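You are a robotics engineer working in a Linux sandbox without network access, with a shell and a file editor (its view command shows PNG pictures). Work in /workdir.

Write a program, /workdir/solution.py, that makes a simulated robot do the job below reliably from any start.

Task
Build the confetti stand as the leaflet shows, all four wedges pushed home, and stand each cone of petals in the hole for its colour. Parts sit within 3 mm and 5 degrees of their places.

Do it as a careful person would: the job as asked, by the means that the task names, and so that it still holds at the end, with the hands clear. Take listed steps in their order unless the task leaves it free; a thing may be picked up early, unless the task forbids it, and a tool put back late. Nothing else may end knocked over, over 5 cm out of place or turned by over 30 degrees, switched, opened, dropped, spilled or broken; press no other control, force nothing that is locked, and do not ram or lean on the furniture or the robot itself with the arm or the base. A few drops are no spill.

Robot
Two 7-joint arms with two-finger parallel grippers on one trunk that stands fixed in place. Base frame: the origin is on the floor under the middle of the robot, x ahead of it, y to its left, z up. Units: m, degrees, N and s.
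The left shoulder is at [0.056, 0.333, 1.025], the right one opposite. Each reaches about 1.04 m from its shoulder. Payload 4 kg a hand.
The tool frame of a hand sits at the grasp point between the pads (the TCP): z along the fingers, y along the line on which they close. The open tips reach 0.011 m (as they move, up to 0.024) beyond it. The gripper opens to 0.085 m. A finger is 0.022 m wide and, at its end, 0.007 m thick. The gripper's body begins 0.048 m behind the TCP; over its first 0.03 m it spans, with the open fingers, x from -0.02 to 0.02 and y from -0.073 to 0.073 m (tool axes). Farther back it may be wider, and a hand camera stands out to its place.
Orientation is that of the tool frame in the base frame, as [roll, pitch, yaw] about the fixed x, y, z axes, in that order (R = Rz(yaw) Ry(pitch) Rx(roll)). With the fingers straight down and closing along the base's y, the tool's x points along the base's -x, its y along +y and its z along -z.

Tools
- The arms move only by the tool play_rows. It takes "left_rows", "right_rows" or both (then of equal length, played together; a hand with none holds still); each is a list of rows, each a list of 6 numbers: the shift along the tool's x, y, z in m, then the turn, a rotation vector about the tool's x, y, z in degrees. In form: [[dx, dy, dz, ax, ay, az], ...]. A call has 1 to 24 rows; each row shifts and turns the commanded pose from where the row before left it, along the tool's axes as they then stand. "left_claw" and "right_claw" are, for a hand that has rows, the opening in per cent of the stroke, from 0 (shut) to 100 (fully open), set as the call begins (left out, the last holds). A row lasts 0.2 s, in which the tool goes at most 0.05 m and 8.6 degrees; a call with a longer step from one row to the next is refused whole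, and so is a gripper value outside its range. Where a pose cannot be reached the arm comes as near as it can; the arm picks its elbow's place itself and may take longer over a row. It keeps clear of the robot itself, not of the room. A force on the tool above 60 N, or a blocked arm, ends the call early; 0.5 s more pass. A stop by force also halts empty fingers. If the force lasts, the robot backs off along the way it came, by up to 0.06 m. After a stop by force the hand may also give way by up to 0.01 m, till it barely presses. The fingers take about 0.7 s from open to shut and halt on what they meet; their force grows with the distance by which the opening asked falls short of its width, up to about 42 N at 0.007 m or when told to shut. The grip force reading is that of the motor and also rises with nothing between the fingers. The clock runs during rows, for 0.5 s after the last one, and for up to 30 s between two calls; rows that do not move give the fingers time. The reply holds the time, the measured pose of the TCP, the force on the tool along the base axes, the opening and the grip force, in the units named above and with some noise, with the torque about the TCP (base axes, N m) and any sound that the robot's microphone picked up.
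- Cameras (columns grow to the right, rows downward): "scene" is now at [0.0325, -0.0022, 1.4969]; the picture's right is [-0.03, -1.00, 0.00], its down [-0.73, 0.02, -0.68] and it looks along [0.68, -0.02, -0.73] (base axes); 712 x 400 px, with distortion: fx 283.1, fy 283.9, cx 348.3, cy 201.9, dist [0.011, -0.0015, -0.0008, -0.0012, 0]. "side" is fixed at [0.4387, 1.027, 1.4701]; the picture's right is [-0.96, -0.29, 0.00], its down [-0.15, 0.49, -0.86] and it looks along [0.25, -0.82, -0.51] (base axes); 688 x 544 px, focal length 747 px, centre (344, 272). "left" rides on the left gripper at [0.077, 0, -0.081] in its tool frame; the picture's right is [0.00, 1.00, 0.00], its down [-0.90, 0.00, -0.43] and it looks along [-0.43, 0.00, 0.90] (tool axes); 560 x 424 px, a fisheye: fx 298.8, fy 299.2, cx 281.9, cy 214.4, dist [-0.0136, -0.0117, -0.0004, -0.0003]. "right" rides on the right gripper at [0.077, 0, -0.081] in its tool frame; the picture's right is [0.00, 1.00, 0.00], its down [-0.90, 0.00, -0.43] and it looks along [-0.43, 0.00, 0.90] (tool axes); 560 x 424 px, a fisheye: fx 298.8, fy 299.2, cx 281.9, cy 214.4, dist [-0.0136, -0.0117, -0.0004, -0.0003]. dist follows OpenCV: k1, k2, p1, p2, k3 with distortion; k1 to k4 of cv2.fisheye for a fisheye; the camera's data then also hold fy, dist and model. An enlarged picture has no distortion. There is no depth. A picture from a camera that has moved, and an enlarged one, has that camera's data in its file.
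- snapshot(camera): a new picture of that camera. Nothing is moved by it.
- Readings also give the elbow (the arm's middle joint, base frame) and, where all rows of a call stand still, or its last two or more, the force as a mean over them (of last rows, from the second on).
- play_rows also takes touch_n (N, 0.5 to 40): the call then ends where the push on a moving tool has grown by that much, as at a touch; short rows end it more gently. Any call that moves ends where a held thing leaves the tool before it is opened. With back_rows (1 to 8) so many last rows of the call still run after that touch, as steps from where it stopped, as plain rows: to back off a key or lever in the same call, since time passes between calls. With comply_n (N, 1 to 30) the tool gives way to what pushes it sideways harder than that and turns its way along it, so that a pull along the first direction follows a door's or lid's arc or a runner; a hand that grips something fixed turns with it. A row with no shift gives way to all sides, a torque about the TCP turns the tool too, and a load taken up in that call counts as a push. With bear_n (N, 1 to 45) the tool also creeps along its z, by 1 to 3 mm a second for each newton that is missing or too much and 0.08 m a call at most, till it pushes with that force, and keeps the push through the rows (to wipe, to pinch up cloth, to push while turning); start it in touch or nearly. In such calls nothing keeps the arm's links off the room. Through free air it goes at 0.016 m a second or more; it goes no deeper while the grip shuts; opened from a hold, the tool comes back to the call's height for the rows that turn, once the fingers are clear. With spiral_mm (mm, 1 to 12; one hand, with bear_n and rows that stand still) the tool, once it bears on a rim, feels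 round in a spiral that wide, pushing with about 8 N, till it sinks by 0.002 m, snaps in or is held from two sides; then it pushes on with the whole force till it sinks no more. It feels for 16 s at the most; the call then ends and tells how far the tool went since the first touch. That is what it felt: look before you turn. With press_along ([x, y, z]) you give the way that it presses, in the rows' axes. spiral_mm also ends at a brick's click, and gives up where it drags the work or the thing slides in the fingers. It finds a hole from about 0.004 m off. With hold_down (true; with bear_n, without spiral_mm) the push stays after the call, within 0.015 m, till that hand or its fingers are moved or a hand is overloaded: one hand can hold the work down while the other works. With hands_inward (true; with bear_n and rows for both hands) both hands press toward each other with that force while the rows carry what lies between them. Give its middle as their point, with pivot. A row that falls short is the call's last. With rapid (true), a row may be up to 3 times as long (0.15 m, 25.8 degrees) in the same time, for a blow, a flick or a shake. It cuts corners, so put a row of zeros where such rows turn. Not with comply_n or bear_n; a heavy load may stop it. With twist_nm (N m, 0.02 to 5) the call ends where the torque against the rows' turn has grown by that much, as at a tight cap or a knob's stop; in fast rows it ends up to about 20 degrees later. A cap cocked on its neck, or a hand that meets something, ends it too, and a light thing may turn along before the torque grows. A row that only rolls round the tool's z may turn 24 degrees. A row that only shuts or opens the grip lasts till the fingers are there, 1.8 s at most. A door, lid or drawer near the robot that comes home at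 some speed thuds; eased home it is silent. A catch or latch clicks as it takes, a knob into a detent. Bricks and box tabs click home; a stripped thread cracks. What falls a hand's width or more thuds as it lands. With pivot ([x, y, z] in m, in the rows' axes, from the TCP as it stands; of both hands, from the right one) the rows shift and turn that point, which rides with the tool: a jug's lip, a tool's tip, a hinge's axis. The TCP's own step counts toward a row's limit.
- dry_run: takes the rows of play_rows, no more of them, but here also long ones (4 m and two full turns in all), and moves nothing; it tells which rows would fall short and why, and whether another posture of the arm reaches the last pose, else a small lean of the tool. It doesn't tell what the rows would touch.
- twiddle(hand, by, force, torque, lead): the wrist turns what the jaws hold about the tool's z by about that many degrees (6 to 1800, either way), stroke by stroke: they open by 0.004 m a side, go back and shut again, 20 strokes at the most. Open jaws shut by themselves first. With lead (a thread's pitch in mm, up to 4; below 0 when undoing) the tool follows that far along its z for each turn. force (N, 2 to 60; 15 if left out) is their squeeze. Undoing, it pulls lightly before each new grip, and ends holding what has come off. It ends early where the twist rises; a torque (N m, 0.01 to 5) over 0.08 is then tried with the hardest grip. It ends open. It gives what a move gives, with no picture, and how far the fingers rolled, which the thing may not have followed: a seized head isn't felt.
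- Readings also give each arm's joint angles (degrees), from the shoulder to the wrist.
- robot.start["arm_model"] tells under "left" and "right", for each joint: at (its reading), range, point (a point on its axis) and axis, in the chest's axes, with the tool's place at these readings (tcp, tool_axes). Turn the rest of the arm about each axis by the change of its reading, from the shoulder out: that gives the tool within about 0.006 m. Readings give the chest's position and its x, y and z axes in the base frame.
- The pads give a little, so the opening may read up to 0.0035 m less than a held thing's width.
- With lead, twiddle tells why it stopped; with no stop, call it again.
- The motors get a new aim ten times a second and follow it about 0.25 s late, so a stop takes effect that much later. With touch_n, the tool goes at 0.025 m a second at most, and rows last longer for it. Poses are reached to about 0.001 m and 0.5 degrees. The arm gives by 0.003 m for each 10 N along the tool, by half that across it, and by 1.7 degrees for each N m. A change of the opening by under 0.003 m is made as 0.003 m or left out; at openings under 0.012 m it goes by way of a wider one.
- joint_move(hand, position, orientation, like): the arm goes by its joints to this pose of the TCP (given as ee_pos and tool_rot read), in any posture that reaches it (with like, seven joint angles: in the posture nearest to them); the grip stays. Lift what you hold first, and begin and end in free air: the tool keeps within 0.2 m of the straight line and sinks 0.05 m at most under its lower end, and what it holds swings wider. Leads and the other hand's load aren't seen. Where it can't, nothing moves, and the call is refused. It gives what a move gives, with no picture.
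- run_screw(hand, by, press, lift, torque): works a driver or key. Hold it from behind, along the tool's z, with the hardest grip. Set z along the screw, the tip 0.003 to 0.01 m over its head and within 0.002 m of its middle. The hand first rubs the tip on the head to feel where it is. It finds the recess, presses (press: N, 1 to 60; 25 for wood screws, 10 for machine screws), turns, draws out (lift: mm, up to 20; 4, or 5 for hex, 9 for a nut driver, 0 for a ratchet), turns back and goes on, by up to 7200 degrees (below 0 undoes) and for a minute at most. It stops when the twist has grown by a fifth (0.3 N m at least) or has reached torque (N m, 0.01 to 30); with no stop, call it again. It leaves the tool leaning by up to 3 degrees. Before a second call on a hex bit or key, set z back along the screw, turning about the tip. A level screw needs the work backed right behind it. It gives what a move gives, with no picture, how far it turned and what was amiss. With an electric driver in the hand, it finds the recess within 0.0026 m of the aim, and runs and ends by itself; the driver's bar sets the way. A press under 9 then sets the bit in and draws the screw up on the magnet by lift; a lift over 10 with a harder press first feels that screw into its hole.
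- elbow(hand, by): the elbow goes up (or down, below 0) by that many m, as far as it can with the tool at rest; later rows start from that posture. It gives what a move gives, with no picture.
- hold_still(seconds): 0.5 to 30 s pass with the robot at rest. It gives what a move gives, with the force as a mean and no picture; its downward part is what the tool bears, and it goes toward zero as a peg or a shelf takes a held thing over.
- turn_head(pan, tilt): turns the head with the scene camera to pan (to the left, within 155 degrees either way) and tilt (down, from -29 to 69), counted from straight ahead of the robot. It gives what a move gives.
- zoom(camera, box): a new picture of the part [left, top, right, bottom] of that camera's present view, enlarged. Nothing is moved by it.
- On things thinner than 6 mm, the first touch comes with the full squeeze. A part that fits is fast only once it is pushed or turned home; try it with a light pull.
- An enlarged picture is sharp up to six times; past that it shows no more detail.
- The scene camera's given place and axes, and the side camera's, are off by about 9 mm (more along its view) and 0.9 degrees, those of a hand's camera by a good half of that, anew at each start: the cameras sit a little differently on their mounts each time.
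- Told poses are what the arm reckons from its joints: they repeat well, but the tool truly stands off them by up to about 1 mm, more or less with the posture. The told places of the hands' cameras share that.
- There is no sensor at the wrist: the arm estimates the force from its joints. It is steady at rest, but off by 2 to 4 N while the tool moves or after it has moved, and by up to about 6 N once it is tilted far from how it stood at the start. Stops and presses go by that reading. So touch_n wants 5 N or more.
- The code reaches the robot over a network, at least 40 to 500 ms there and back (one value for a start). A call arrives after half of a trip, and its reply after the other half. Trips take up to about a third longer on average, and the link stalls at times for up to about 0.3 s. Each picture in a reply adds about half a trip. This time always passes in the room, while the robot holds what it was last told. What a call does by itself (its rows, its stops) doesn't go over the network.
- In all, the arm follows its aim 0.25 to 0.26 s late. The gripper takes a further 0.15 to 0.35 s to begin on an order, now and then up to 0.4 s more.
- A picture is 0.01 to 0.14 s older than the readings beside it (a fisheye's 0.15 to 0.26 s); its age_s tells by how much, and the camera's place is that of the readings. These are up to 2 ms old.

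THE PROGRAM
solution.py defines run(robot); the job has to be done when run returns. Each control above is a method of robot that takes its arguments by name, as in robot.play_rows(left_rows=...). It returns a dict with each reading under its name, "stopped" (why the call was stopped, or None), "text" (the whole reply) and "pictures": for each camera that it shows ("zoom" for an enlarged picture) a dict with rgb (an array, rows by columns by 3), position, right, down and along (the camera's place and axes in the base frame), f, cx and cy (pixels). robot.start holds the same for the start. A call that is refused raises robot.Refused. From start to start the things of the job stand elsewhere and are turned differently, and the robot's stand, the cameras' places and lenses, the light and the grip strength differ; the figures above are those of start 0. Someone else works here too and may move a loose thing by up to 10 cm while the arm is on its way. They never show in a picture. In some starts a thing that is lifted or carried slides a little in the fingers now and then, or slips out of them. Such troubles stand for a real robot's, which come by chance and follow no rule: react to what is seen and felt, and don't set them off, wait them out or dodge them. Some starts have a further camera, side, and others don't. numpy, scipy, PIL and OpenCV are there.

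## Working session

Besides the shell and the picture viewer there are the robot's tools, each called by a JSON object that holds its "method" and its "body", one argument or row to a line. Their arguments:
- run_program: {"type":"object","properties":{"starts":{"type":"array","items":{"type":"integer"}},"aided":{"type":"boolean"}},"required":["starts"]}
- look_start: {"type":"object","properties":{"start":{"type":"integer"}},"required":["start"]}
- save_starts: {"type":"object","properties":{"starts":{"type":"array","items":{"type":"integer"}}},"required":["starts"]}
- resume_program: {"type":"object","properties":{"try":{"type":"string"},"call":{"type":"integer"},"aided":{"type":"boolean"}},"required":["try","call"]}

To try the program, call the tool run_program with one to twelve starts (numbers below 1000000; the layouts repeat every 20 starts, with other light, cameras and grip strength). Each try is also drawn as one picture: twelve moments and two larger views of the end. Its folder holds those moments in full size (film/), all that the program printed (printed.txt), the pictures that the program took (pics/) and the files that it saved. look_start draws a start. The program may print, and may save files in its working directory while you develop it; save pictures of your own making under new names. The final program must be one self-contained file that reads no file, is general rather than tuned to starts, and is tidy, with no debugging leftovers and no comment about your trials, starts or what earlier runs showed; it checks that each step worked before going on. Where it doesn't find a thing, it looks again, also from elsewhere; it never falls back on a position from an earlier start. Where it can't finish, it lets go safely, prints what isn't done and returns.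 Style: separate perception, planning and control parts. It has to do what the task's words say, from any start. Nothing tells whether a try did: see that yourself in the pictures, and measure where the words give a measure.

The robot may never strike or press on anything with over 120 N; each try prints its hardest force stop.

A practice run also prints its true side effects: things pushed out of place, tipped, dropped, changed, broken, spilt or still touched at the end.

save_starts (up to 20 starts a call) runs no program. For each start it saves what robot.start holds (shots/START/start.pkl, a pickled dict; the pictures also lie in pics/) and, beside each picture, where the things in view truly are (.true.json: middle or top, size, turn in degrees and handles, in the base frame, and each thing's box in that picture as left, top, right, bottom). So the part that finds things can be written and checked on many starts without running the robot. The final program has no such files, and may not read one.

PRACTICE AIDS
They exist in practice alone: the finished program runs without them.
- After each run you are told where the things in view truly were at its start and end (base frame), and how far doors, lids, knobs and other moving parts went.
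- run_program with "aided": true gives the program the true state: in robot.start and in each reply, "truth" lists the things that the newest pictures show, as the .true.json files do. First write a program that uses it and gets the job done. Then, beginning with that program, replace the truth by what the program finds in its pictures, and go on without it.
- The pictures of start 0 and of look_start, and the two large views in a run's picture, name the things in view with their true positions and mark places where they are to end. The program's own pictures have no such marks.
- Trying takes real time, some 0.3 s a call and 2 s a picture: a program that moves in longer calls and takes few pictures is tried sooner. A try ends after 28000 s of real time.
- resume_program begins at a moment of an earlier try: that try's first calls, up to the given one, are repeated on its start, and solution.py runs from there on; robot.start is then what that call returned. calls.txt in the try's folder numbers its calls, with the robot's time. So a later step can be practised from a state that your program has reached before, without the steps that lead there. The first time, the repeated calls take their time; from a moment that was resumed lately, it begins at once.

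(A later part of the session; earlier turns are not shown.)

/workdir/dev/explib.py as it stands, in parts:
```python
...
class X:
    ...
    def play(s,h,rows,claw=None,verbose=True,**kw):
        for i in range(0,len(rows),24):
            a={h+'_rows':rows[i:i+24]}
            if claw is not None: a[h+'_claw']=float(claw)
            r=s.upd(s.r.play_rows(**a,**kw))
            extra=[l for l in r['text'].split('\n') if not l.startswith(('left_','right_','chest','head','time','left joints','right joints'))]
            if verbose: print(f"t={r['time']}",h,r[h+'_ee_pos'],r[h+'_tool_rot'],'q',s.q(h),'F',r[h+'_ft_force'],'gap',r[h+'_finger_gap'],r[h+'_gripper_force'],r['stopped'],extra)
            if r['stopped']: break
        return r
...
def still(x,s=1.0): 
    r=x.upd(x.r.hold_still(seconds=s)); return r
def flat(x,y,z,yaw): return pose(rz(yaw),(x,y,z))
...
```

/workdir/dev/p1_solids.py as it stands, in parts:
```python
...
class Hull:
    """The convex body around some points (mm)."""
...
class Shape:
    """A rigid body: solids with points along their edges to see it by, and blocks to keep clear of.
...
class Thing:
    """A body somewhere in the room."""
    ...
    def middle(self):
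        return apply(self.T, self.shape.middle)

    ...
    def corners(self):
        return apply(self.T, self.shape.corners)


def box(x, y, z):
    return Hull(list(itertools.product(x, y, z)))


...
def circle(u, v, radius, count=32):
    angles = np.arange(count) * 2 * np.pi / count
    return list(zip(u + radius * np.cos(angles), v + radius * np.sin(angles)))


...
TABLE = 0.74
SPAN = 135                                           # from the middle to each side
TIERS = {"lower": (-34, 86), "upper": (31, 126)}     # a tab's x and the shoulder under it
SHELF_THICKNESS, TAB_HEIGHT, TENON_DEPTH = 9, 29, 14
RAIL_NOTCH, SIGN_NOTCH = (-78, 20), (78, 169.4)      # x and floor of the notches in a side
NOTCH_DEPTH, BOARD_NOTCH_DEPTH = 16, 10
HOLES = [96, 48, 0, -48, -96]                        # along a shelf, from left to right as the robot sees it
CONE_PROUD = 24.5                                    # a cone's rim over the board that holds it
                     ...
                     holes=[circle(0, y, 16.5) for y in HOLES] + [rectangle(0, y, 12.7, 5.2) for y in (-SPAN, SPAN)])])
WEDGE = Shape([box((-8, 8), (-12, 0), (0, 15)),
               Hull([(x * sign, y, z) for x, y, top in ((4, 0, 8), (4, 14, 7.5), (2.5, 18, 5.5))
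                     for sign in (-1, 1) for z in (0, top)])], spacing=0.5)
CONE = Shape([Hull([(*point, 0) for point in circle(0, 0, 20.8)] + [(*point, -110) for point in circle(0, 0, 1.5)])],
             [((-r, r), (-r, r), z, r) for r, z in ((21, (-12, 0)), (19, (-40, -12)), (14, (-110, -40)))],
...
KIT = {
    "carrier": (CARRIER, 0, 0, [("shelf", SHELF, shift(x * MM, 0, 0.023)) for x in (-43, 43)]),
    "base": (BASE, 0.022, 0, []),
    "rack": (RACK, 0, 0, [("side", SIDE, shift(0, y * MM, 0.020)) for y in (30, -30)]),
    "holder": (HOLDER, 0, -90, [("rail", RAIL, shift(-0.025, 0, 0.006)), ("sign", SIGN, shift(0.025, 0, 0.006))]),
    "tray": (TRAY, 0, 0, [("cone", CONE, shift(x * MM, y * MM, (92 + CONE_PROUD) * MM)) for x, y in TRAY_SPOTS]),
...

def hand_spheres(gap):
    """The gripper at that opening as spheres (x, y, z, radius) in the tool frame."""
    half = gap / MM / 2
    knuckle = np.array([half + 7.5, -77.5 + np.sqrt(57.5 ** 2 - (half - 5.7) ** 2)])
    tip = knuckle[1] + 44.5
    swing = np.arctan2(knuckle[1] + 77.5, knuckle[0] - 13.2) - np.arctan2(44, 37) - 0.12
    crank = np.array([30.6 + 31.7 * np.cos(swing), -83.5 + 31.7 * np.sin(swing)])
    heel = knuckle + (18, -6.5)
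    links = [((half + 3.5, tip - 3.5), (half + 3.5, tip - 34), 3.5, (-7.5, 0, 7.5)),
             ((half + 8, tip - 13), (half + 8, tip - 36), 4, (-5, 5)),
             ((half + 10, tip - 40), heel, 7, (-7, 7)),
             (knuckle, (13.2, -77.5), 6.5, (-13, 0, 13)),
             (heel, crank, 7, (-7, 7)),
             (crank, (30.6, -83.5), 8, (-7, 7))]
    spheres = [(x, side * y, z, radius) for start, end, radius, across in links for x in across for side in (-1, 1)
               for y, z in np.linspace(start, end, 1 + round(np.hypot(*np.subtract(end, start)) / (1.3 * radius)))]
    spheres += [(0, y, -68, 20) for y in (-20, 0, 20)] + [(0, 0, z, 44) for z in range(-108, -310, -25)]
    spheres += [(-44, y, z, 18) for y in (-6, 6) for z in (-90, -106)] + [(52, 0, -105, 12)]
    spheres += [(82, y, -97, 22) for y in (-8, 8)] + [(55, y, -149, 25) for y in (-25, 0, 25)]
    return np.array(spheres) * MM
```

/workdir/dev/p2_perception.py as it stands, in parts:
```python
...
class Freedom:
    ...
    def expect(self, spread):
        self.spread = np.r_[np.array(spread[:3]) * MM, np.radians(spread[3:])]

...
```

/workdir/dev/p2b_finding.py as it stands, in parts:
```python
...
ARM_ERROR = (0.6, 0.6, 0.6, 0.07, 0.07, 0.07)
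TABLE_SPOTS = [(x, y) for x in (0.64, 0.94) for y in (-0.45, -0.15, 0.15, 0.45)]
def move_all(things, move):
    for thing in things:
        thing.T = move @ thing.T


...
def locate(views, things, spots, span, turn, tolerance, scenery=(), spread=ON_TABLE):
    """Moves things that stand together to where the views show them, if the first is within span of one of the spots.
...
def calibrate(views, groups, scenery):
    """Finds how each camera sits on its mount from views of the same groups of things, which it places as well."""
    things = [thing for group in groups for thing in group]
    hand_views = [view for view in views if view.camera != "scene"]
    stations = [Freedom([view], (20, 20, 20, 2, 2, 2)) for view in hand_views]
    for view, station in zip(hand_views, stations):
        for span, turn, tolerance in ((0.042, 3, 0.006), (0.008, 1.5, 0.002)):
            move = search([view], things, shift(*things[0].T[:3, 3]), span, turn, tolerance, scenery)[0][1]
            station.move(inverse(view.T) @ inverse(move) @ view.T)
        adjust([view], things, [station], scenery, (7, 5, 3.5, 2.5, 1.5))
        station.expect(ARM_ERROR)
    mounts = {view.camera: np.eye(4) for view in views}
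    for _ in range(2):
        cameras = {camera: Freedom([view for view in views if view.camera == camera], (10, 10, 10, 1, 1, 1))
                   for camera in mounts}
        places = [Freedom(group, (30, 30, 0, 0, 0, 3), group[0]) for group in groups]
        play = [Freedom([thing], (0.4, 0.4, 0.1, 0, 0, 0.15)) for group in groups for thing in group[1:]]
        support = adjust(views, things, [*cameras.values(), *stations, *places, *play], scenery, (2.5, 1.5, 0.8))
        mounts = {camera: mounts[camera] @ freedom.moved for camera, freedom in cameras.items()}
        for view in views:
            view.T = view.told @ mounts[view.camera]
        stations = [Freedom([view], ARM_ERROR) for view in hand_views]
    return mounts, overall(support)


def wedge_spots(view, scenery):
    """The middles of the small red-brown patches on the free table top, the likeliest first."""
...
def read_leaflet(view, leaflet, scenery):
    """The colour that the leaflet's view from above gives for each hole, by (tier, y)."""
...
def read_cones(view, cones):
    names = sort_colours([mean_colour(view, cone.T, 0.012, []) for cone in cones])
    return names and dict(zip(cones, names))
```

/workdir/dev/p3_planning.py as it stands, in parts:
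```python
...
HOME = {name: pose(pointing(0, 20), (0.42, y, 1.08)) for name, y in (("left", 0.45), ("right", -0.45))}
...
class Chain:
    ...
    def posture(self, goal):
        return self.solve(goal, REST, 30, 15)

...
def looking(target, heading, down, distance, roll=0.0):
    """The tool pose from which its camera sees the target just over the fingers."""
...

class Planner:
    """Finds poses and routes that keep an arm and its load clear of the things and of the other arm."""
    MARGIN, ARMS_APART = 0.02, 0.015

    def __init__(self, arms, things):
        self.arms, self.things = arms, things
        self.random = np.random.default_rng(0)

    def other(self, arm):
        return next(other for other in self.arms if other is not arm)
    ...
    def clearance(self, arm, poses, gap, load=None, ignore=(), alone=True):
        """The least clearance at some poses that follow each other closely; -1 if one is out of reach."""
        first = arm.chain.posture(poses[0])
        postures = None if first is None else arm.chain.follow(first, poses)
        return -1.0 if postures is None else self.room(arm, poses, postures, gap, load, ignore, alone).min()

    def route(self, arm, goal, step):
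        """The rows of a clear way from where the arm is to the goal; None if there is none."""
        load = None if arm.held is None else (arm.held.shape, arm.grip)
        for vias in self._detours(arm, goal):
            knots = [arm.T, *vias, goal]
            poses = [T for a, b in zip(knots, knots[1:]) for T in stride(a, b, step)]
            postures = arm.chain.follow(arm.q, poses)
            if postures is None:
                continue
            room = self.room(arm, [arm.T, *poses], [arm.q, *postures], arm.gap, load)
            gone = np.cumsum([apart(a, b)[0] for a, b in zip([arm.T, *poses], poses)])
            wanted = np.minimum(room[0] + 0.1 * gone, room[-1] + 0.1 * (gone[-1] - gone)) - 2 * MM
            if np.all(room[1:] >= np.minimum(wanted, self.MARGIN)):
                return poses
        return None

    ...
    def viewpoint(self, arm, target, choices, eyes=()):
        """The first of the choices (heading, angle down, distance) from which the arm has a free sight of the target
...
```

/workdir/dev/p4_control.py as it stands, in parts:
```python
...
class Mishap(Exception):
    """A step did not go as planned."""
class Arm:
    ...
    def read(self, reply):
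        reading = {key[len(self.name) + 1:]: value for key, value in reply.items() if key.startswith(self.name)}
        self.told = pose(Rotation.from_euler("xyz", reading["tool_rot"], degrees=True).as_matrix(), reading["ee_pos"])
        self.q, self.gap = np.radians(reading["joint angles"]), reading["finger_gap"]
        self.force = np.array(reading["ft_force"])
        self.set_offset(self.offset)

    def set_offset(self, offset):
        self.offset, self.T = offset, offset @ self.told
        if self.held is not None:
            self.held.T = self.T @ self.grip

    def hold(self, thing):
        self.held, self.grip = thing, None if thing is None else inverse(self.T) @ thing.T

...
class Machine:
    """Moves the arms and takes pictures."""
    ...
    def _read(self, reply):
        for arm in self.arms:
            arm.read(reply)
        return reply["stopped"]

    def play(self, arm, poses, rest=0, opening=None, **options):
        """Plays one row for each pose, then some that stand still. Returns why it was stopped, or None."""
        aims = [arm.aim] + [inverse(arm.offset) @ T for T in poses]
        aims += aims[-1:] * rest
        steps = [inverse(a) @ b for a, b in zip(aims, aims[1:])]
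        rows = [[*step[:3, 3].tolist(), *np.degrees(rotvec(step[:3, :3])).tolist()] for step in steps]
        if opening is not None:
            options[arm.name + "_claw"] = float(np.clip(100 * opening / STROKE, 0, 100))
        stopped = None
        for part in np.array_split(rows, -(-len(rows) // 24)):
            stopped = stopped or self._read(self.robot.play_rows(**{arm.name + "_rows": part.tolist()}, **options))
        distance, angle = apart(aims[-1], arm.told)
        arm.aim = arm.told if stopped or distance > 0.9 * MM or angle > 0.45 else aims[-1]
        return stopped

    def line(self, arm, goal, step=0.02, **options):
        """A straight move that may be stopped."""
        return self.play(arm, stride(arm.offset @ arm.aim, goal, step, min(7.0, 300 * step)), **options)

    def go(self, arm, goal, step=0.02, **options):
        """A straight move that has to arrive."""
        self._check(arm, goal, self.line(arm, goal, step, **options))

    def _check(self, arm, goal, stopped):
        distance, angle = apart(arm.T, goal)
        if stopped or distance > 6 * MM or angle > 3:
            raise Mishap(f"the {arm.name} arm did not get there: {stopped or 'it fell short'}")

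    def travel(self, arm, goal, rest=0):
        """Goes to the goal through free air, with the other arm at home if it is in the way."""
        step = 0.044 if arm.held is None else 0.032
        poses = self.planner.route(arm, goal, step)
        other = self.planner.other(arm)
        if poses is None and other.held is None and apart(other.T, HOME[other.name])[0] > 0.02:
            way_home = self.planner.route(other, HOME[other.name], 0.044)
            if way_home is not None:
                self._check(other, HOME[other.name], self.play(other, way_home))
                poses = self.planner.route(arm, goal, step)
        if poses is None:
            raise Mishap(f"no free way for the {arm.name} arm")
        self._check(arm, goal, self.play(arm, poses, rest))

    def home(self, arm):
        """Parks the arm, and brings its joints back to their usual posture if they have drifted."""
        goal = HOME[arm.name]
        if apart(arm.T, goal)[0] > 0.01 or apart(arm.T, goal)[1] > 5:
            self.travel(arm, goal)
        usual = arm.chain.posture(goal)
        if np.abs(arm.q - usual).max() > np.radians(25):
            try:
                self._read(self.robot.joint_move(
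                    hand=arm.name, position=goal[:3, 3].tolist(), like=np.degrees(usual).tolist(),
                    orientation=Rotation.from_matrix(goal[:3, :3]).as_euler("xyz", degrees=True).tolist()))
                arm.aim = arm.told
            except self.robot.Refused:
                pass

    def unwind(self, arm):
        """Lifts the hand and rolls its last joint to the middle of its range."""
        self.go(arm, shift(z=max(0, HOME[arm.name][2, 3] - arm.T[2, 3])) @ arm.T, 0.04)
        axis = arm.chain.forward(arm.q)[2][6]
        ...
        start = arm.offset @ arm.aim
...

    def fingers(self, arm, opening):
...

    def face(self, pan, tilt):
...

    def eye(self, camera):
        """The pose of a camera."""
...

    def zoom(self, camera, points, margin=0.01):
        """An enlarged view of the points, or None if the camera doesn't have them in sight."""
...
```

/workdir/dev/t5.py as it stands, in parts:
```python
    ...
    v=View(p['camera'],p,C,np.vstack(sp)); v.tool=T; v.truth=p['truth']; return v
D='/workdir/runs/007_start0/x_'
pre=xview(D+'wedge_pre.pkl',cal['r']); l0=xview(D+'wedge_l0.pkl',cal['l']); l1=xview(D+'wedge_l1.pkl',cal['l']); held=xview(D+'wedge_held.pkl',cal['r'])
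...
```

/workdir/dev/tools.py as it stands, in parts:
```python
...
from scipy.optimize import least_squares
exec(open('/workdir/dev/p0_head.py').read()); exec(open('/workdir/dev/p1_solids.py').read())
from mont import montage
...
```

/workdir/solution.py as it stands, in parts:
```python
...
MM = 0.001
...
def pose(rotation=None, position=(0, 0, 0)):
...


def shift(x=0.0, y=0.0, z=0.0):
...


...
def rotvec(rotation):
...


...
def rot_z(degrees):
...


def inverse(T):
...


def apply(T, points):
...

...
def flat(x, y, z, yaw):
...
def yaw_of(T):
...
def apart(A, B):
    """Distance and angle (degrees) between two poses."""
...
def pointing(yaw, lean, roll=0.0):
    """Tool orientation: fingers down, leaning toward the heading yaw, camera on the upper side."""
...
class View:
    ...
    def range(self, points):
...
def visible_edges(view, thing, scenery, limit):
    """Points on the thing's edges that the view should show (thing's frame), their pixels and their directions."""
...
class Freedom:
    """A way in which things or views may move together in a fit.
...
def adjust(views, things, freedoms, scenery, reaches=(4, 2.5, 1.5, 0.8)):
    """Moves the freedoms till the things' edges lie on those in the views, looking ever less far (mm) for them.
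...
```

```bash
cd /workdir/dev; python3 - <<'E'
s=open('p1_solids.py').read()
old=s[s.index("WEDGE = Shape("):s.index("CONE = Shape(")]
new='''WEDGE = Shape([box((-7.7, 7.7), (-11.8, 0), (0, 14.6)),
               Hull([(x * sign, y, z) for x, y, *levels in ((4, 0, 0, 8.4), (4, 14, 0, 8), (2.6, 18.1, 1.2, 6.4))
                     for sign in (-1, 1) for z in levels])], spacing=0.5)
'''
s=s.replace(old,new)
s=s.replace('''def hand_spheres(gap):
    """The gripper at that opening as spheres (x, y, z, radius) in the tool frame."""
    half = gap / MM / 2
    knuckle = np.array([half + 7.5, -77.5 + np.sqrt(57.5 ** 2 - (half - 5.7) ** 2)])
    tip = knuckle[1] + 44.5
''','''def fingertip(gap):
    """How far the fingers reach beyond the TCP at that opening."""
    return np.sqrt(0.0575 ** 2 - (gap / 2 - 0.0057) ** 2) - 0.0335


def hand_spheres(gap):
    """The gripper at that opening as spheres (x, y, z, radius) in the tool frame."""
    half, tip = gap / MM / 2, fingertip(gap) / MM
    knuckle = np.array([half + 7.5, tip - 44])
''')
open('p1_solids.py','w').write(s)

s=open('p3_planning.py').read()
s=s.replace('''class Planner:
''','''class Grip:
    """A way to hold a part: the tool's pose and the way out from it in the part's frame, and the openings (mm)."""

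    def __init__(self, T, way_out, width, opening, squeeze=0):
        self.T, self.way_out = T, np.array(way_out) * MM
        self.width, self.opening, self.squeeze = width * MM, opening * MM, squeeze * MM

    def at(self, part_pose, out=0.0):
        return part_pose @ shift(*self.way_out * out) @ self.T

    def approach(self, part_pose):
        return [self.at(part_pose, out) for out in (1, 0.7, 0.4, 0.2, 0)]


def tool_at(position, heading, lean, roll=0.0):
    return pose(pointing(heading, lean, roll), np.array(position) * MM)


def side_grip(lean):
    return Grip(tool_at((5, 0, 113), 0, lean), (-35, 0, 45), 9, 32)


def board_grip(y, z, heading=90):
    """By the faces of the rail or the sign, from above."""
    return Grip(tool_at((0, y, z), heading, 25), (0, 0, 55), 5, 24)


def shelf_grip_across(y, heading=90):
    return Grip(tool_at((0, y, 7), heading, 10), (0, 0, 50), 56, 69)


SHELF_GRIP_FACES = Grip(tool_at((-21, 24, -4.5), 0, 90, -90), (-50, 0, 0), 9, 22)


def sign_grip_edges(pitch):
    return Grip(tool_at((0, 10, 26), 0, 90 - pitch, -90) @ shift(z=-0.010), (-50, 0, 0), 52, 63)


def wedge_grip(heading, lean=35, y=-5.9, width=12, opening=23):
    """By the head's back and front, with one fingertip just over the shank."""
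    tip = tool_at((0, y, 8.7 + 4 * np.tan(np.radians(lean))), heading, lean)
    return Grip(tip @ shift(z=-fingertip(width * MM)), (0, 0, 35), width, opening)


def cone_grip(heading, lean):
    """By the rim, closing only as far as the paper bears."""
    return Grip(tool_at((0, 0, 0), heading, lean) @ shift(z=-0.008), (0, 0, 50), 41.5, 53, 40.8)


class Planner:
''')
s=s.replace('''    def route(self, arm, goal, step):''','''    def fit(self, arm, grip, part, part_pose, opening=None):
        """The clearance with which the arm gets at the part, were it at that pose."""
        return self.clearance(arm, grip.approach(part_pose), opening or grip.opening, ignore=[part])

    def route(self, arm, goal, step):''')
open('p3_planning.py','w').write(s)

s=open('p4_control.py').read()
old=s[s.index("    def go(self, arm"):s.index("    def home(self, arm):")]
new='''    def go(self, arm, goal, step=0.02, **options):
        """A straight move that has to arrive."""
        self._arrive(arm, goal, self.line(arm, goal, step, **options))

    def _arrive(self, arm, goal, stopped):
        def short(distance, angle):
            return apart(arm.T, goal)[0] > distance or apart(arm.T, goal)[1] > angle

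        if not stopped and short(3 * MM, 1.5) and not short(0.04, 20):
            stopped = self.line(arm, goal, 0.01, rest=2)
        if stopped or short(5 * MM, 2.5):
            raise Mishap(f"the {arm.name} arm did not get there: {stopped or 'it fell short'}")

    def travel(self, arm, goal, rest=0, opening=None):
        """Goes to the goal through free air, with the other arm sent home if it is in the way."""
        step = 0.044 if arm.held is None else 0.032
        poses = self.planner.route(arm, goal, step, opening or arm.gap)
        other = self.planner.other(arm)
        if poses is None and other.held is None and apart(other.T, HOME[other.name])[0] > 0.02:
            way_home = self.planner.route(other, HOME[other.name], 0.044, other.gap)
            if way_home is not None:
                self._arrive(other, HOME[other.name], self.play(other, way_home))
                poses = self.planner.route(arm, goal, step, opening or arm.gap)
        if poses is None:
            raise Mishap(f"no free way for the {arm.name} arm")
        self._arrive(arm, goal, self.play(arm, poses, rest, opening))

'''
s=s.replace(old,new)
open('p4_control.py','w').write(s)
s=open('p3_planning.py').read()
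s=s.replace("def route(self, arm, goal, step):","def route(self, arm, goal, step, gap):").replace("[arm.q, *postures], arm.gap, load)","[arm.q, *postures], gap, load)")
open('p3_planning.py','w').write(s)
E
cat > p5_bench.py <<'E'


# ======================================================================================
# Keeping track of the things
# ======================================================================================

IN_HAND = (4, 0.5, 4, 0.7, 4, 0.7)                   # spreads for Freedom
IN_PLACE = (0.5, 0.4, 0.2, 0.25, 0.1, 0.2)
SEEN = 0.45                                          # the share of its edges by which a thing counts as seen
TABLE_AREA = np.array(list(itertools.product((0.48, 1.0), (-0.6, 0.6), (TABLE, TABLE + 0.12))))


def around(point, half):
    return np.asarray(point) + half * np.vstack([np.eye(3), -np.eye(3)])


class Bench:
    """Where the things are, in groups that stand together, and the looks that keep this up to date."""

    def __init__(self, robot):
        self.things, self.groups = [], []
        self.machine = Machine(robot, self.things)

    def add(self, group):
        self.things += group
        self.groups.append(group)
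        return group

    def named(self, name):
        return [thing for thing in self.things if thing.name == name]

    def group_of(self, thing):
        return next(group for group in self.groups if thing in group)

    def regroup(self, thing, carrier=None):
        """From now on the thing stands with the carrier, or alone."""
        self.group_of(thing).remove(thing)
        self.groups[:] = [group for group in self.groups if group]
        if carrier is None:
            self.groups.append([thing])
        else:
            self.group_of(carrier).append(thing)

    def others(self, things):
        return [thing for thing in self.things if thing not in things]

    def views(self, cameras, *regions):
        views = [self.machine.zoom(camera, region) for camera in cameras for region in regions]
        return [view for view in views if view is not None]

    def find_kit(self):
        """Finds the carriers with their parts and calibrates the cameras on two of them."""
        machine, table = self.machine, self.machine.zoom("scene", TABLE_AREA)
        groups = {}
        for name, (shape, height, heading, parts) in KIT.items():
            level = flat(0, 0, TABLE + height, heading)
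            group = [Thing(name, shape, level)] + [Thing(part, form, level @ place) for part, form, place in parts]
            for turn in (45, 180):
                if locate([table], group, TABLE_SPOTS, 0.16, turn, 0.008, spread=(20, 20, 8, 0.8, 0.8, 5)) > SEEN:
                    break
            else:
                raise Mishap(f"the {name} is not to be seen")
            T = group[0].T
            move_all(group, flat(T[0, 3], T[1, 3], level[2, 3], yaw_of(T)) @ inverse(T))
            groups[name] = group
        self.things.clear()
        self.groups.clear()
        for group in groups.values():
            self.add(group)

        pair = [groups["carrier"], groups["base"]]
        region = np.vstack([thing.corners for group in pair for thing in group])
        views = [machine.zoom("scene", region)]
        for arm, sign in ((machine.right, 1), (machine.left, -1)):
            for heading, down, roll in ((65, 50, 0), (25, 75, 20), (-15, 50, 0)):
                machine.travel(arm, looking(region.mean(0), sign * heading, down, 0.36, sign * roll), rest=3)
                views += self.views([arm.name], region)
            machine.home(arm)
        mounts, share = calibrate(views, pair, self.things)
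        if share < 0.6:
            raise Mishap("the cameras' pictures don't agree")
        machine.mounts.update(mounts)
        for group in self.groups:
            if group not in pair:
                self.refind(group, 0.03, 6)

    def refind(self, group, span, turn, cameras=("scene",)):
        """Looks for a group of things near where it was."""
        region = np.vstack([around(corner, span) for thing in group for corner in thing.corners])
        region[:, 2] = np.clip(region[:, 2], TABLE, max(thing.corners[:, 2].max() for thing in group))
        frames = [thing.T for thing in group]
        tolerance = np.clip(group[0].shape.radius / 15, 0.0025, 0.006)
        if locate(self.views(cameras, region), group, [frames[0][:3, 3]], span, turn, tolerance,
                  self.others(group)) < SEEN:
            for thing, T in zip(group, frames):
                thing.T = T
            raise Mishap(f"the {group[0].name} is not where it was")

    def find_wedges(self, count):
        """Finds the wedges that lie on the table."""
        found = []
        for spot in wedge_spots(self.machine.zoom("scene", TABLE_AREA), self.things)[:count + 4]:
            wedge = Thing("wedge", WEDGE, shift(z=TABLE))
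            if len(found) < count and locate(self.views(["scene"], around(spot, 0.03)), [wedge], [spot], 0.012, 180,
                                             0.002, self.things) > 0.6:
                found += self.add([wedge])
        return found

    def measure(self, views, things, hand=None, freedoms=(), reaches=(4, 2.5, 1.5, 0.8)):
        """Fits the things to the views, and with them where each hand truly is and how it holds its part."""
        arms = [arm for arm in self.machine.arms
                if arm is hand or arm.held in things or any(view.camera == arm.name for view in views)]
        tools, freedoms = [], list(freedoms)
        for arm in arms:
            arm.set_offset(np.eye(4))
            tools.append(Thing("tool", None, arm.T))
            held = [arm.held] if arm.held in things else []
            riders = [view for view in views if view.camera == arm.name] + held
            freedoms += [Freedom([tools[-1], *riders], ARM_ERROR, tools[-1]), Freedom(held, IN_HAND, tools[-1])]
        for group in self.groups:
            if any(thing in things for thing in group) and all(arm.held not in group for arm in arms):
                freedoms.append(Freedom(group, (4, 4, 0.1, 0, 0, 2 if len(group) > 1 else 5), group[0]))
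                freedoms += [Freedom([thing], IN_PLACE) for thing in group[1:] if thing in things]
        support = adjust(views, things, freedoms, self.things, reaches)
        for arm, tool in zip(arms, tools):
            if arm.held in things:
                arm.grip = inverse(tool.T) @ arm.held.T
            arm.set_offset(tool.T @ inverse(arm.told))
        return support
E
cat > p6_job.py <<'E'


# ======================================================================================
# The job
# ======================================================================================

ENDS = {"left": 1, "right": -1}


def misplacement(thing, seat):
    """How far the thing's furthest corner is from where it belongs, along each axis of the seat."""
    return np.abs(apply(inverse(seat) @ thing.T, thing.shape.corners) - thing.shape.corners).max(0)


class Job:
    """The steps of the leaflet, one after the other."""

    def __init__(self, robot):
        self.bench = Bench(robot)
        self.machine, self.planner = self.bench.machine, self.bench.machine.planner
        self.left, self.right = self.machine.arms
        self.base, self.pattern, self.colours = None, {}, {}
        self.built = {}
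        self.steps = [("finding the kit", "survey"),
                      *((f"the {end} side", "side", end) for end in ENDS),
                      ("the front rail", "rail"),
                      *((f"the {tier} shelf", "shelf", tier) for tier in ("upper", "lower")),
                      *((f"the {tier} {end} wedge", "wedge", tier, end)
                        for end in ("right", "left") for tier in ("upper", "lower")),
                      ("the sign", "sign"),
                      *((f"cone {5 - k} from the left on the {tier} shelf", "cone", tier, y)
                        for tier in ("upper", "lower") for k, y in enumerate(HOLES[::-1]))]

    def run(self):
        while self.steps:
            self.step()
        for arm in self.machine.arms:
            self.machine.home(arm)

    def step(self):
        _, method, *arguments = self.steps[0]
        getattr(self, method)(*arguments)
        self.steps.pop(0)

    # ---- looking round ----

    def survey(self):
        bench, machine = self.bench, self.machine
        bench.add([Thing("unknown", Shape([box((-300, 300), (-600, 600), (0, 220))], spacing=200), shift(0.8, 0, TABLE))])
        for arm in machine.arms:
            machine.unwind(arm)
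        for arm in machine.arms:
            machine.home(arm)
        machine.face(0, 43)
        bench.find_kit()
        self.base, leaflet, cones = bench.named("base")[0], bench.named("leaflet")[0], bench.named("cone")
        bench.find_wedges(4)
        view = machine.zoom("scene", leaflet.corners)
        adjust([view], [leaflet], [Freedom([leaflet], (5, 5, 2, 0.3, 0.3, 2))], bench.things)
        self.pattern = read_leaflet(view, leaflet, bench.others([leaflet]))
        self.colours = read_cones(machine.zoom("scene", np.vstack([cone.corners for cone in cones])), cones)

    def loose(self, name):
        return [thing for thing in self.bench.named(name) if thing not in self.built.values()]

    def between_sides(self, x, z):
        """The level pose midway between the same spot (mm) of both sides."""
        left, right = (apply(self.built[end].T, np.array([x, 0, z]) * MM) for end in ENDS)
        return flat(*(left + right) / 2, np.degrees(np.arctan2(right[0] - left[0], left[1] - right[1])))

    def watch(self, arm, target):
        """Brings the other hand's camera to where it sees the target from the side; returns the cameras to use."""
        other = self.planner.other(arm)
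        sign = -ENDS[other.name]
        choices = [(sign * heading, down, distance) for distance in (0.24, 0.32)
                   for heading in (60, 40, 80, 20) for down in (30, 45, 20, 60)]
        T = self.planner.viewpoint(other, target, choices, [self.machine.eye("scene")[:3, 3]])
        if T is None:
            self.machine.home(other)
            return ["scene", arm.name]
        self.machine.travel(other, T, rest=2)
        return ["scene", arm.name, other.name]

    # ---- taking and giving ----

    def take(self, arm, part, grip, lift):
        bench, machine = self.bench, self.machine
        machine.travel(arm, grip.at(part.T, 1), rest=3, opening=grip.opening)
        group = bench.group_of(part)
        region = np.vstack([part.corners, around(part.middle, 0.025)])
        support = bench.measure(bench.views(["scene", arm.name], region), group, arm)
        if support[part][0] < SEEN:
            raise Mishap(f"the {part.name} is not where it was")
        machine.go(arm, grip.at(part.T, 0.6))
        self.close_on(arm, part, grip)
        bench.regroup(part)
        machine.go(arm, shift(z=lift) @ arm.T, 0.008)

    def close_on(self, arm, part, grip):
        machine = self.machine
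        stopped = machine.line(arm, grip.at(part.T), 0.005, rest=1, touch_n=9)
        if apart(arm.T, grip.at(part.T))[0] > 0.003:
            raise Mishap(f"the fingers met something on the way to the {part.name}: {stopped}")
        machine.fingers(arm, grip.squeeze)
        if abs(arm.gap - grip.width) > 0.0035:
            raise Mishap(f"the fingers did not close on the {part.name}")
        part.T = arm.T @ shift(y=(inverse(grip.T) @ inverse(part.T) @ arm.T @ grip.T @ inverse(grip.T))[1, 3] * 0) \
            @ inverse(arm.T) @ part.T
        arm.hold(part)

    def release(self, arm, grip, opening=None):
        part = arm.held
        arm.hold(None)
        self.machine.fingers(arm, opening or grip.opening)
        self.machine.go(arm, shift(*part.T[:3, :3] @ grip.way_out) @ arm.T, 0.012)

    def hand_over(self, giving, taking, height):
        """The right hand passes its part to the left one."""
        bench, machine, part = self.bench, self.machine, self.right.held
        meeting = flat(0.66, 0, height, 0)
        machine.travel(self.right, meeting @ inverse(self.right.grip), rest=2)
        bench.measure(bench.views(["scene", "right"], part.corners), [part], reaches=(8, 5, 3, 1.5))
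        machine.go(self.right, meeting @ inverse(self.right.grip))
        machine.travel(self.left, taking.at(part.T, 1), rest=3, opening=taking.opening)
        support = bench.measure(bench.views(["scene", "left", "right"], part.corners), [part])
        if support[part][0] < SEEN:
            raise Mishap(f"the {part.name} is not in the hand as it was")
        machine.go(self.left, taking.at(part.T, 0.6))
        self.close_on(self.left, part, taking)
        self.release(self.right, giving)

    # ---- fitting parts ----

    def line_up(self, arm, goal, cameras, regions, things, tolerance):
        """Steers the held part to goal() by sight till it is within the tolerance (mm) along each axis."""
        part = arm.held
        for attempt in range(6):
            views = self.bench.views(cameras, *regions())
            support = self.bench.measure(views, [part, *things],
                                         reaches=(2.5, 1.5, 0.8) if attempt else (7, 5, 3, 1.5, 0.8))
            if support[part][0] < SEEN:
                raise Mishap(f"the {part.name} is not in the hand as it was")
            if np.all(misplacement(part, goal()) < np.array(tolerance) * MM):
                return
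            self.machine.go(arm, goal() @ inverse(arm.grip), 0.005, rest=2)

    def lower(self, arm, seat, depth, joints, tolerance):
        """Lowers the held part into its seat, which takes it for that depth at the joints (in the part's frame, mm)."""
        machine, part = self.machine, arm.held

        def regions():
            return [around(point, 0.045) for point in apply(shift(z=depth) @ seat(), np.array(joints) * MM)]

        machine.travel(arm, shift(z=depth + 0.015) @ seat() @ inverse(arm.grip), rest=2)
        cameras = self.watch(arm, regions()[0 if arm is self.left else -1].mean(0))
        stand = self.bench.group_of(self.base)
        self.line_up(arm, lambda: shift(z=depth + 0.004) @ seat(), cameras, regions, stand, tolerance)
        machine.line(arm, shift(z=seat()[2, 3] - part.T[2, 3] - 0.001) @ arm.T, 0.002, touch_n=6)
        if part.T[2, 3] - seat()[2, 3] > 0.003:
            raise Mishap(f"the {part.name} did not go in")
        return cameras

    def settle(self, key, part, seat, cameras):
        """Checks that a part that has been let go sits in its seat, and counts it as built."""
        part.T = seat
        self.bench.regroup(part, self.base)
        self.built[key] = part
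        views = self.bench.views(cameras, np.vstack([part.corners, around(part.middle, 0.03)]))
        support = self.bench.measure(views, self.bench.group_of(self.base), freedoms=[Freedom([part], (2, 2, 2, 1, 1, 1))])
        if support[part][0] < SEEN or misplacement(part, seat).max() > 0.0028:
            raise Mishap(f"the {part.name} does not sit in its place")

    def side(self, end):
        part = max(self.loose("side"), key=lambda side: side.middle[1])

        def seat():
            return self.base.T @ shift(y=ENDS[end] * SPAN * MM)

        grip = side_grip(50)
        self.take(self.right, part, grip, 0.03)
        cameras = self.lower(self.right, seat, TENON_DEPTH * MM, [(0, 0, -5)], (1.5, 1.5, 2.5))
        self.release(self.right, grip)
        self.settle(end, part, seat(), cameras)

    def rail(self):
        part, grip = self.loose("rail")[0], board_grip(-10, 40)

        def seat():
            return self.between_sides(RAIL_NOTCH[0], RAIL_NOTCH[1] - BOARD_NOTCH_DEPTH)

        self.take(self.right, part, grip, 0.03)
        cameras = self.lower(self.right, seat, 0.026, [(0, -SPAN, 0), (0, SPAN, 0)], (1.3, 1.2, 2.5))
        self.release(self.right, grip)
        self.settle("rail", part, seat(), cameras)

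    def shelf(self, tier):
        part, grip = min(self.loose("shelf"), key=lambda shelf: shelf.middle[0]), shelf_grip_across(-80)
        x, shoulder = TIERS[tier]

        def seat():
            return shift(z=(SHELF_THICKNESS - TAB_HEIGHT) * MM) @ self.between_sides(x, shoulder + TAB_HEIGHT)

        self.machine.home(self.left)
        self.take(self.right, part, grip, 0.03)
        self.hand_over(grip, SHELF_GRIP_FACES, 0.96)
        self.machine.home(self.right)
        cameras = self.lower(self.left, seat, TAB_HEIGHT * MM, [(0, -SPAN, -9), (0, SPAN, -9)], (1.5, 0.5, 2))
        self.release(self.left, SHELF_GRIP_FACES)
        self.settle(tier, part, seat(), cameras)

    def sign(self):
        part, grip, edges = self.loose("sign")[0], board_grip(-85, 52), sign_grip_edges(8)

        def seat():
            return self.between_sides(SIGN_NOTCH[0], SIGN_NOTCH[1] - BOARD_NOTCH_DEPTH)

        self.machine.home(self.left)
        self.take(self.right, part, grip, 0.03)
        self.hand_over(grip, edges, 0.94)
        self.machine.home(self.right)
        cameras = self.lower(self.left, seat, 0.0256, [(0, -SPAN, 0), (0, SPAN, 0)], (1.3, 1.2, 2.5))
        self.release(self.left, edges)
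        self.settle("sign", part, seat(), cameras)

    def wedge(self, tier, end):
        machine, arm = self.machine, getattr(self, end)
        (x, shoulder), heading = TIERS[tier], 0 if end == "right" else 180
        side, grip = self.built[end], wedge_grip(heading)

        def seat():
            return side.T @ flat(x * MM, ENDS[end] * 4.5 * MM, (shoulder + SHELF_THICKNESS) * MM, heading)

        machine.home(self.planner.other(arm))
        part = self.wedge_for(arm, grip)
        self.take(arm, part, grip, 0.03)
        machine.travel(arm, seat() @ shift(0, -0.026, 0.012) @ inverse(arm.grip), rest=2)
        cameras = self.watch(arm, seat()[:3, 3])
        self.line_up(arm, lambda: seat() @ shift(0, -0.021, 0.0015), cameras,
                     lambda: [around(apply(seat(), (0, -0.012, 0.005)), 0.035)], [side, self.built[tier]], (0.9, 1.5, 1.2))
        goal = seat() @ shift(0, -0.0145, 0.001) @ inverse(arm.grip)
        machine.line(arm, goal, 0.002, touch_n=6)
        self.release(arm, grip, 0.016)
        pinch = wedge_grip(heading, y=-1.4, width=21, opening=58)
        machine.go(arm, pinch.at(seat(), 1), opening=pinch.opening)
        machine.line(arm, pinch.at(seat()), 0.005, rest=1, touch_n=9)
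        for opening in (0.048, 0.040, 0.032, 0.026, 0):
            machine.fingers(arm, opening)
        machine.play(arm, [], rest=3)
        gap = arm.gap
        machine.fingers(arm, 0.032)
        machine.go(arm, pinch.at(seat(), 1), 0.012)
        if gap > 0.022:
            raise Mishap("the wedge did not go home")
        self.settle((tier, end), part, seat(), cameras)

    def wedge_for(self, arm, grip):
        """A loose wedge that the arm can take with that grip; if there is none, the right arm lays one out for it."""
        def handy(arm, grip, part, T):
            heading = np.degrees(np.arctan2(*grip.at(T)[1::-1, 2]))
            return abs(heading) < 105 and self.planner.fit(arm, grip, part, T) > 0.002

        wedges = self.loose("wedge")
        for part in wedges:
            if handy(arm, grip, part, part.T):
                return part
        carrier = self.bench.named("carrier")[0]
        wanted = np.degrees(np.arctan2(*grip.T[1::-1, 2]))
        for heading, turn, part in itertools.product((wanted, wanted + 180), (0, 45, -45, 90, -90), wedges):
            first, spot = wedge_grip(heading), carrier.T @ flat(0.01, -0.03, 0.006, wanted + turn)
            if handy(self.right, first, part, part.T) and handy(self.right, first, part, spot) \
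                    and handy(arm, grip, part, spot):
                self.take(self.right, part, first, 0.03)
                self.machine.travel(self.right, shift(z=0.015) @ spot @ inverse(self.right.grip))
                self.machine.line(self.right, spot @ inverse(self.right.grip), 0.003, touch_n=6)
                self.release(self.right, first)
                part.T = spot
                self.machine.home(self.right)
                return part
        raise Mishap("no wedge is within reach")

    def cone(self, tier, y):
        machine, arm, shelf = self.machine, self.left, self.built[tier]

        def seat():
            return shelf.T @ shift(0, y * MM, CONE_PROUD * MM)

        machine.home(self.right)
        cones = [cone for cone in self.loose("cone") if self.colours[cone] == self.pattern[tier, y]]
        placings = [(min(self.planner.fit(arm, cone_grip(heading, lean), None, seat(), 0.047), 0.004)
                     - 2e-5 * abs(lean - 40) - 1e-5 * abs(heading + 40), heading, lean)
                    for lean in (30, 40, 50, 60) for heading in (-20, -30, -40, -50, -60)
                    if arm.chain.posture(shift(z=0.11) @ cone_grip(heading, lean).at(seat())) is not None]
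        _, heading, lean = max(placings)
        takings = [(min(self.planner.fit(arm, cone_grip(turn - yaw_of(cone.T), lean), cone, cone.T), 0.006)
                    - 2e-5 * abs(turn + 20), turn, k) for k, cone in enumerate(cones) for turn in range(-75, 46, 15)]
        _, turn, k = max(takings)
        part, grip = cones[k], cone_grip(heading, lean)
        part.T = part.T @ pose(rot_z(turn - heading - yaw_of(part.T)))
        self.take(arm, part, grip, 0.10)
        machine.travel(arm, shift(z=0.10) @ seat() @ inverse(arm.grip), rest=2)
        self.bench.measure(self.bench.views(["scene", "left"], np.vstack([part.corners, around(seat()[:3, 3], 0.04)])),
                           [part, shelf], reaches=(7, 5, 3, 1.5))
        machine.go(arm, shift(z=0.09) @ seat() @ inverse(arm.grip))
        machine.go(arm, shift(z=0.001) @ seat() @ inverse(arm.grip), 0.008)
        self.release(arm, grip, 0.047)
        self.settle((tier, y), part, seat(), ["scene", "left"])


def run(robot):
    Job(robot).run()
E
python3 - <<'E'
s=open('/workdir/dev/p6_job.py').read()
a=s.index("        part.T = arm.T @ shift(y=(inverse"); b=s.index("        arm.hold(part)\n\n    def release")
s=s[:a]+"        part.T = shift(*arm.T[:3, 1] * (arm.T[:3, 1] @ (arm.T - grip.at(part.T))[:3, 3])) @ part.T\n"+s[b:]
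open('/workdir/dev/p6_job.py','w').write(s)
s=open('/workdir/dev/p2b_finding.py').read()
s=s.replace('''    hand_views = [view for view in views if view.camera != "scene"]
    stations = [Freedom([view], (20, 20, 20, 2, 2, 2)) for view in hand_views]
    for view, station in zip(hand_views, stations):
''','''    for view in views:
        view.T = view.told
    stations = [Freedom([view], (20, 20, 20, 2, 2, 2)) for view in views]
    for view, station in zip(views, stations):
''').replace("        station.expect(ARM_ERROR)\n","        station.expect(np.array(ARM_ERROR) / (20 if view.camera == \"scene\" else 1))\n").replace("for view in hand_views]\n    return","for view in views if view.camera != \"scene\"]\n    return")
open('/workdir/dev/p2b_finding.py','w').write(s)
E
cat > dev_tail.py <<'E'


# ================= development harness (not part of the final program) =================
import pickle, time, traceback, io, os
np.set_printoptions(suppress=True, precision=2, linewidth=200)
_T0 = time.time()
def _six(T): return np.r_[T[:3, 3] * 1000, np.degrees(rotvec(T[:3, :3]))].round(1)
class _Proxy:
    def __init__(s, robot, n=0):
        s._r, s.n, s.start, s.Refused, s.truth, s.t = robot, n, robot.start, robot.Refused, None, 0
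    def __getattr__(s, name):
        f = getattr(s._r, name)
        def call(**k):
            s.n += 1
            r = f(**k)
            if r.get('truth'): s.truth = r['truth']
            s.t = r.get('time', s.t)
            if name in ('play_rows', 'joint_move', 'hold_still') and VERBOSE:
                h = k.get('hand') or ('left' if 'left_rows' in k else 'right')
                extra = [l for l in r['text'].split('\n') if l and not l.startswith(('left_', 'right_', 'chest', 'head', 'time', 'left joints', 'right joints'))]
                opts = {a: (round(b, 1) if isinstance(b, float) else b) for a, b in k.items() if not a.endswith('rows') and name == 'play_rows'}
                print(f"  #{s.n} t={r['time']:.0f} {name[:5]} {h[0]} n={len(k.get(h + '_rows', []))} {opts or ''} p={(np.array(r[h + '_ee_pos']) * 1000).round(1)} F={np.array(r[h + '_ft_force'])} M={np.array(r[h + '_wrist_torque'])} gap={r[h + '_finger_gap'] * 1000:.1f}/{r[h + '_gripper_force']} q={np.round(r[h + '_joint angles']).astype(int)}", r['stopped'] or '', ' | '.join(extra)[:300])
            return r
        return call
def _draw(v, things, scenery):
    im = v.rgb[:, :, ::-1].copy()
    im = np.clip(255 * (im / max(60., np.percentile(im, 98))) ** 0.7, 0, 255).astype(np.uint8)
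    for t in things:
        for u in visible_edges(v, t, [*things, *scenery], 500)[1]:
            cv2.circle(im, tuple(np.round(u * 16).astype(int).tolist()), 7, (0, 255, 0), -1, cv2.LINE_AA, 4)
    return cv2.resize(im, (im.shape[1] * 400 // im.shape[0], 400), interpolation=cv2.INTER_AREA)
_measure = Bench.measure
def _measure_logged(self, views, things, *a, **k):
    n = self.machine.robot.n
    if DUMP: _dump((self, views, things, a, k), f'm{n:04d}.pkl')
    before = [t.T for t in things]
    s = _measure(self, views, things, *a, **k)
    print(f'  MEASURE #{n}', [v.camera[0] for v in views], *[f'{t.name}:{s[t][0]:.2f}/{s[t][1]}{_six(inverse(b) @ t.T) if apart(b, t.T)[0] > 4e-4 or apart(b, t.T)[1] > .3 else ""}' for t, b in zip(things, before) if s[t][1] and (t.name != 'cone' or len(things) < 4 or s[t][0] < .5 or apart(b, t.T)[0] > 1e-3)],
          *[f'off{x.name[0]}{((x.T - x.told)[:3, 3] * 1000).round(1)}' for x in self.machine.arms])
    if views: cv2.imwrite(f'm{n:04d}.jpg', np.hstack([_draw(v, things, self.things) for v in views]), [cv2.IMWRITE_JPEG_QUALITY, 88])
    return s
Bench.measure = _measure_logged
_misplacement = misplacement
def misplacement(thing, seat):
    m = _misplacement(thing, seat); print('  misplacement', thing.name, m * 1000, _six(inverse(seat) @ thing.T)); return m
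def _shapes(): return {k: v for k, v in globals().items() if isinstance(v, Shape)}
class _P(pickle.Pickler):
    def persistent_id(s, o):
        if isinstance(o, _Proxy): return 'robot'
        if isinstance(o, Shape): return next((k for k, v in _shapes().items() if v is o), None)
        if isinstance(o, type) and globals().get(o.__name__) is o and o.__name__ in _OWN: return 'class:' + o.__name__
_OWN = [k for k, v in list(globals().items()) if isinstance(v, type) and v.__module__ == Thing.__module__]
def _dump(o, f):
    with open(f, 'wb') as h: _P(h).dump(o)
def _load(f, robot=None):
    class U(pickle.Unpickler):
        def persistent_load(s, k): return robot if k == 'robot' else globals()[k.replace('class:', '')]
    return U(open(f, 'rb')).load()
_step = Job.step
def _step_logged(self):
    r = self.machine.robot
    print(f'== {self.steps[0][0]} at call {r.n} t={r.t:.0f} real={time.time() - _T0:.0f}', flush=True)
    _dump(self, f'ck{r.n:04d}.pkl')
    if STOP and self.steps[0][0].startswith(STOP): raise KeyboardInterrupt
    _step(self)
Job.step = _step_logged
def run(robot):
    if RESUME:
        p = _Proxy(robot, int(RESUME[-8:-4])); job = _load('/workdir/runs/' + RESUME, p); job.machine._read(robot.start)
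    else:
        p = _Proxy(robot); job = Job(p)
    try: (EXPERIMENT or Job.run)(job)
    except KeyboardInterrupt: pass
    except Exception: traceback.print_exc(file=__import__('sys').stdout)
    print(f'== end t={p.t:.0f} calls={p.n} real={time.time() - _T0:.0f} left: {len(job.steps)}')
E
cat > build.sh <<'E'
#!/bin/bash
# build.sh final | build.sh [RESUME] [STOP] [experiment file]
cd /workdir/dev
if [ "$1" = final ]; then cat $(ls p[0-9]*_*.py | LC_ALL=C sort) > ../solution.py; exit; fi
{ cat $(ls p[0-9]*_*.py | LC_ALL=C sort); echo; echo "RESUME, STOP, VERBOSE, DUMP, EXPERIMENT = '$1', '$2', 1, ${DUMP:-0}, None"; cat dev_tail.py; [ -n "$3" ] && cat $3; } > ../solution.py
python3 -m pyflakes ../solution.py 2>/dev/null | head; python3 -c "import ast;ast.parse(open('../solution.py').read())"
E
chmod +x build.sh; ls p[0-9]*_*.py | LC_ALL=C sort; DUMP=1 ./build.sh
```

```text
p0_head.py
p1_solids.py
p2_perception.py
p2b_finding.py
p3_planning.py
p4_control.py
p5_bench.py
p6_job.py
```

{"method": "run_program", "body": {
  "starts": [0],
  "aided": true
}}

```text
start 0: the program ran to its end; ended at 159 s after 78 calls; force stops 0; side effects: stand side is still touched; picture: runs/010_start0/film.png
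truly, at the start (base frame, m): stand base middle [0.778, -0.018, 0.751], turned -90.0 degrees; stand side middle [0.74, -0.25, 0.845], turned -94.0 degrees; stand side middle [0.735, -0.309, 0.845], turned -94.0 degrees; front rail middle [0.702, -0.416, 0.761], turned -9.0 degrees; sign board middle [0.694, -0.466, 0.772], turned -9.0 degrees; cone shelf middle [0.532, -0.019, 0.758], turned -94.0 degrees; locking wedge middle [0.536, -0.241, 0.747], turned 102.0 degrees; locking wedge middle [0.52, -0.298, 0.747], turned -76.0 degrees; cone shelf middle [0.618, -0.025, 0.758], turned -94.0 degrees; locking wedge middle [0.58, -0.251, 0.747], turned 92.0 degrees; locking wedge middle [0.564, -0.299, 0.747], turned -114.0 degrees; confetti cone middle [0.63, 0.387, 0.802], turned -77.0 degrees; confetti cone middle [0.717, 0.334, 0.802], turned -27.0 degrees; confetti cone middle [0.56, 0.37, 0.802], turned 23.0 degrees; confetti cone middle [0.663, 0.247, 0.802], turned 73.0 degrees; confetti cone middle [0.787, 0.35, 0.802], turned 123.0 degrees
truly, at the end (base frame, m): stand base middle [0.778, -0.018, 0.751], turned -90.0 degrees; stand side middle [0.776, 0.116, 0.847], turned -90.0 degrees; stand side middle [0.777, -0.153, 0.858], turned -90.0 degrees; front rail middle [0.702, -0.416, 0.761], turned -9.0 degrees; sign board middle [0.694, -0.466, 0.772], turned -9.0 degrees; cone shelf middle [0.532, -0.019, 0.758], turned -94.0 degrees; locking wedge middle [0.536, -0.241, 0.747], turned 102.0 degrees; locking wedge middle [0.52, -0.298, 0.747], turned -76.0 degrees; cone shelf middle [0.618, -0.025, 0.758], turned -94.0 degrees; locking wedge middle [0.58, -0.251, 0.747], turned 92.0 degrees; locking wedge middle [0.564, -0.299, 0.747], turned -114.0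 degrees; confetti cone middle [0.63, 0.387, 0.802], turned -77.0 degrees; confetti cone middle [0.717, 0.334, 0.802], turned -27.0 degrees; confetti cone middle [0.56, 0.37, 0.802], turned 23.0 degrees; confetti cone middle [0.663, 0.247, 0.802], turned 73.0 degrees; confetti cone middle [0.787, 0.35, 0.802], turned 123.0 degrees
19]  
  #66 t=142 play_ r n=10 {'touch_n': 9} p=[ 739.8 -310.3  874.4] F=[-0.4  1.1  0.7] M=[0.06 0.23 0.03] gap=31.6/0.0 q=[ 16  42  17 107   6 -17 -19]  
  #67 t=144 play_ r n=1 {'right_claw': 0.0} p=[ 739.9 -310.3  874.8] F=[-0.3  1.1  1. ] M=[0.04 0.12 0.01] gap=8.8/41.7 q=[ 16  42  17 107   6 -17 -19]  
  #68 t=146 play_ r n=6  p=[ 739.8 -310.2  904.4] F=[-1.5  1.9 -1.4] M=[-0.02  0.15 -0.4 ] gap=8.8/41.4 q=[ 16  38  17 106   6 -13 -19]  
  #69 t=150 play_ r n=17  p=[ 782.6 -154.3  905. ] F=[-0.2  2.5 -1.3] M=[ 0.03  0.01 -0.28] gap=8.8/42.0 q=[ 35  46  26  91  -5  -2 -20]  
  #70 t=153 play_ l n=15  p=[707.8 -32.9 831.6] F=[-0.1 -4.4 -2.4] M=[0.12 0.6  0.74] gap=85.2/0.1 q=[  -5   64  -36   87 -100   16  154]  
  MEASURE #73 ['s', 'r', 'l'] side:0.90/527[ 1.1  0.3 -0.9  0.3 -0.1  0.1] base:0.80/451[ 0.3  0.6  0.1  0.   0.  -0. ] offl[-0.   0.  -1.2] offr[ 1.2 -1.1 -1.3]
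  misplacement side [1.16 1.31 9.63] [ 1.1 -0.9  9.4  0.1 -0.2 -0. ]
  #74 t=156 play_ r n=6  p=[ 782.  -153.1  895.3] F=[-0.4  0.7 -0.6] M=[ 0.11  0.24 -0.18] gap=8.8/41.7 q=[ 35  47  26  92  -5  -3 -20]  
  MEASURE #77 ['s', 'r', 'l'] side:0.87/530[-0.9  0.3  1.7  0.  -0.1  0. ] base:0.83/381 offl[-0.8 -0.2  0.2] offr[-0.2 -0.7 -0.1]
  misplacement side [1.14 0.46 1.67] [-0.3  0.4  1.3  0.1 -0.3  0. ]
  #78 t=159 play_ r n=12 {'touch_n': 6} p=[ 782.  -153.3  886.8] F=[-1.5  1.5 -1. ] M=[ 0.    0.12 -0.32] gap=8.8/41.6 q=[ 35  48  26  92  -6  -3 -20] stopped in row 8 (right hand): the force on the tool changed by as much as was asked; the commanded pose now lies on the row's line, as far along as the tool got stopped in row 8 (right hand): the force on the tool changed by as much as was asked; the commanded pose now lies on the row's line, as far along as the tool got
Traceback (most recent call last):
  File "solution.py", line 1603, in run
    try: (EXPERIMENT or Job.run)(job)
         ~~~~~~~~~~~~~~~~~~~~~~~^^^^^
  File "solution.py", line 1256, in run
    self.step()
    ~~~~~~~~~^^
  File "solution.py", line 1596, in _step_logged
    _step(self)
    ~~~~~^^^^^^
  File "solution.py", line 1262, in step
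    getattr(self, method)(*arguments)
    ~~~~~~~~~~~~~~~~~~~~~^^^^^^^^^^^^
  File "solution.py", line 1400, in side
    cameras = self.lower(self.right, seat, TENON_DEPTH * MM, [(0, 0, -5)], (1.5, 1.5, 2.5))
  File "solution.py", line 1379, in lower
    raise Mishap(f"the {part.name} did not go in")
<run_path>.Mishap: the side did not go in
== end t=159 calls=78 real=204 left: 19
```

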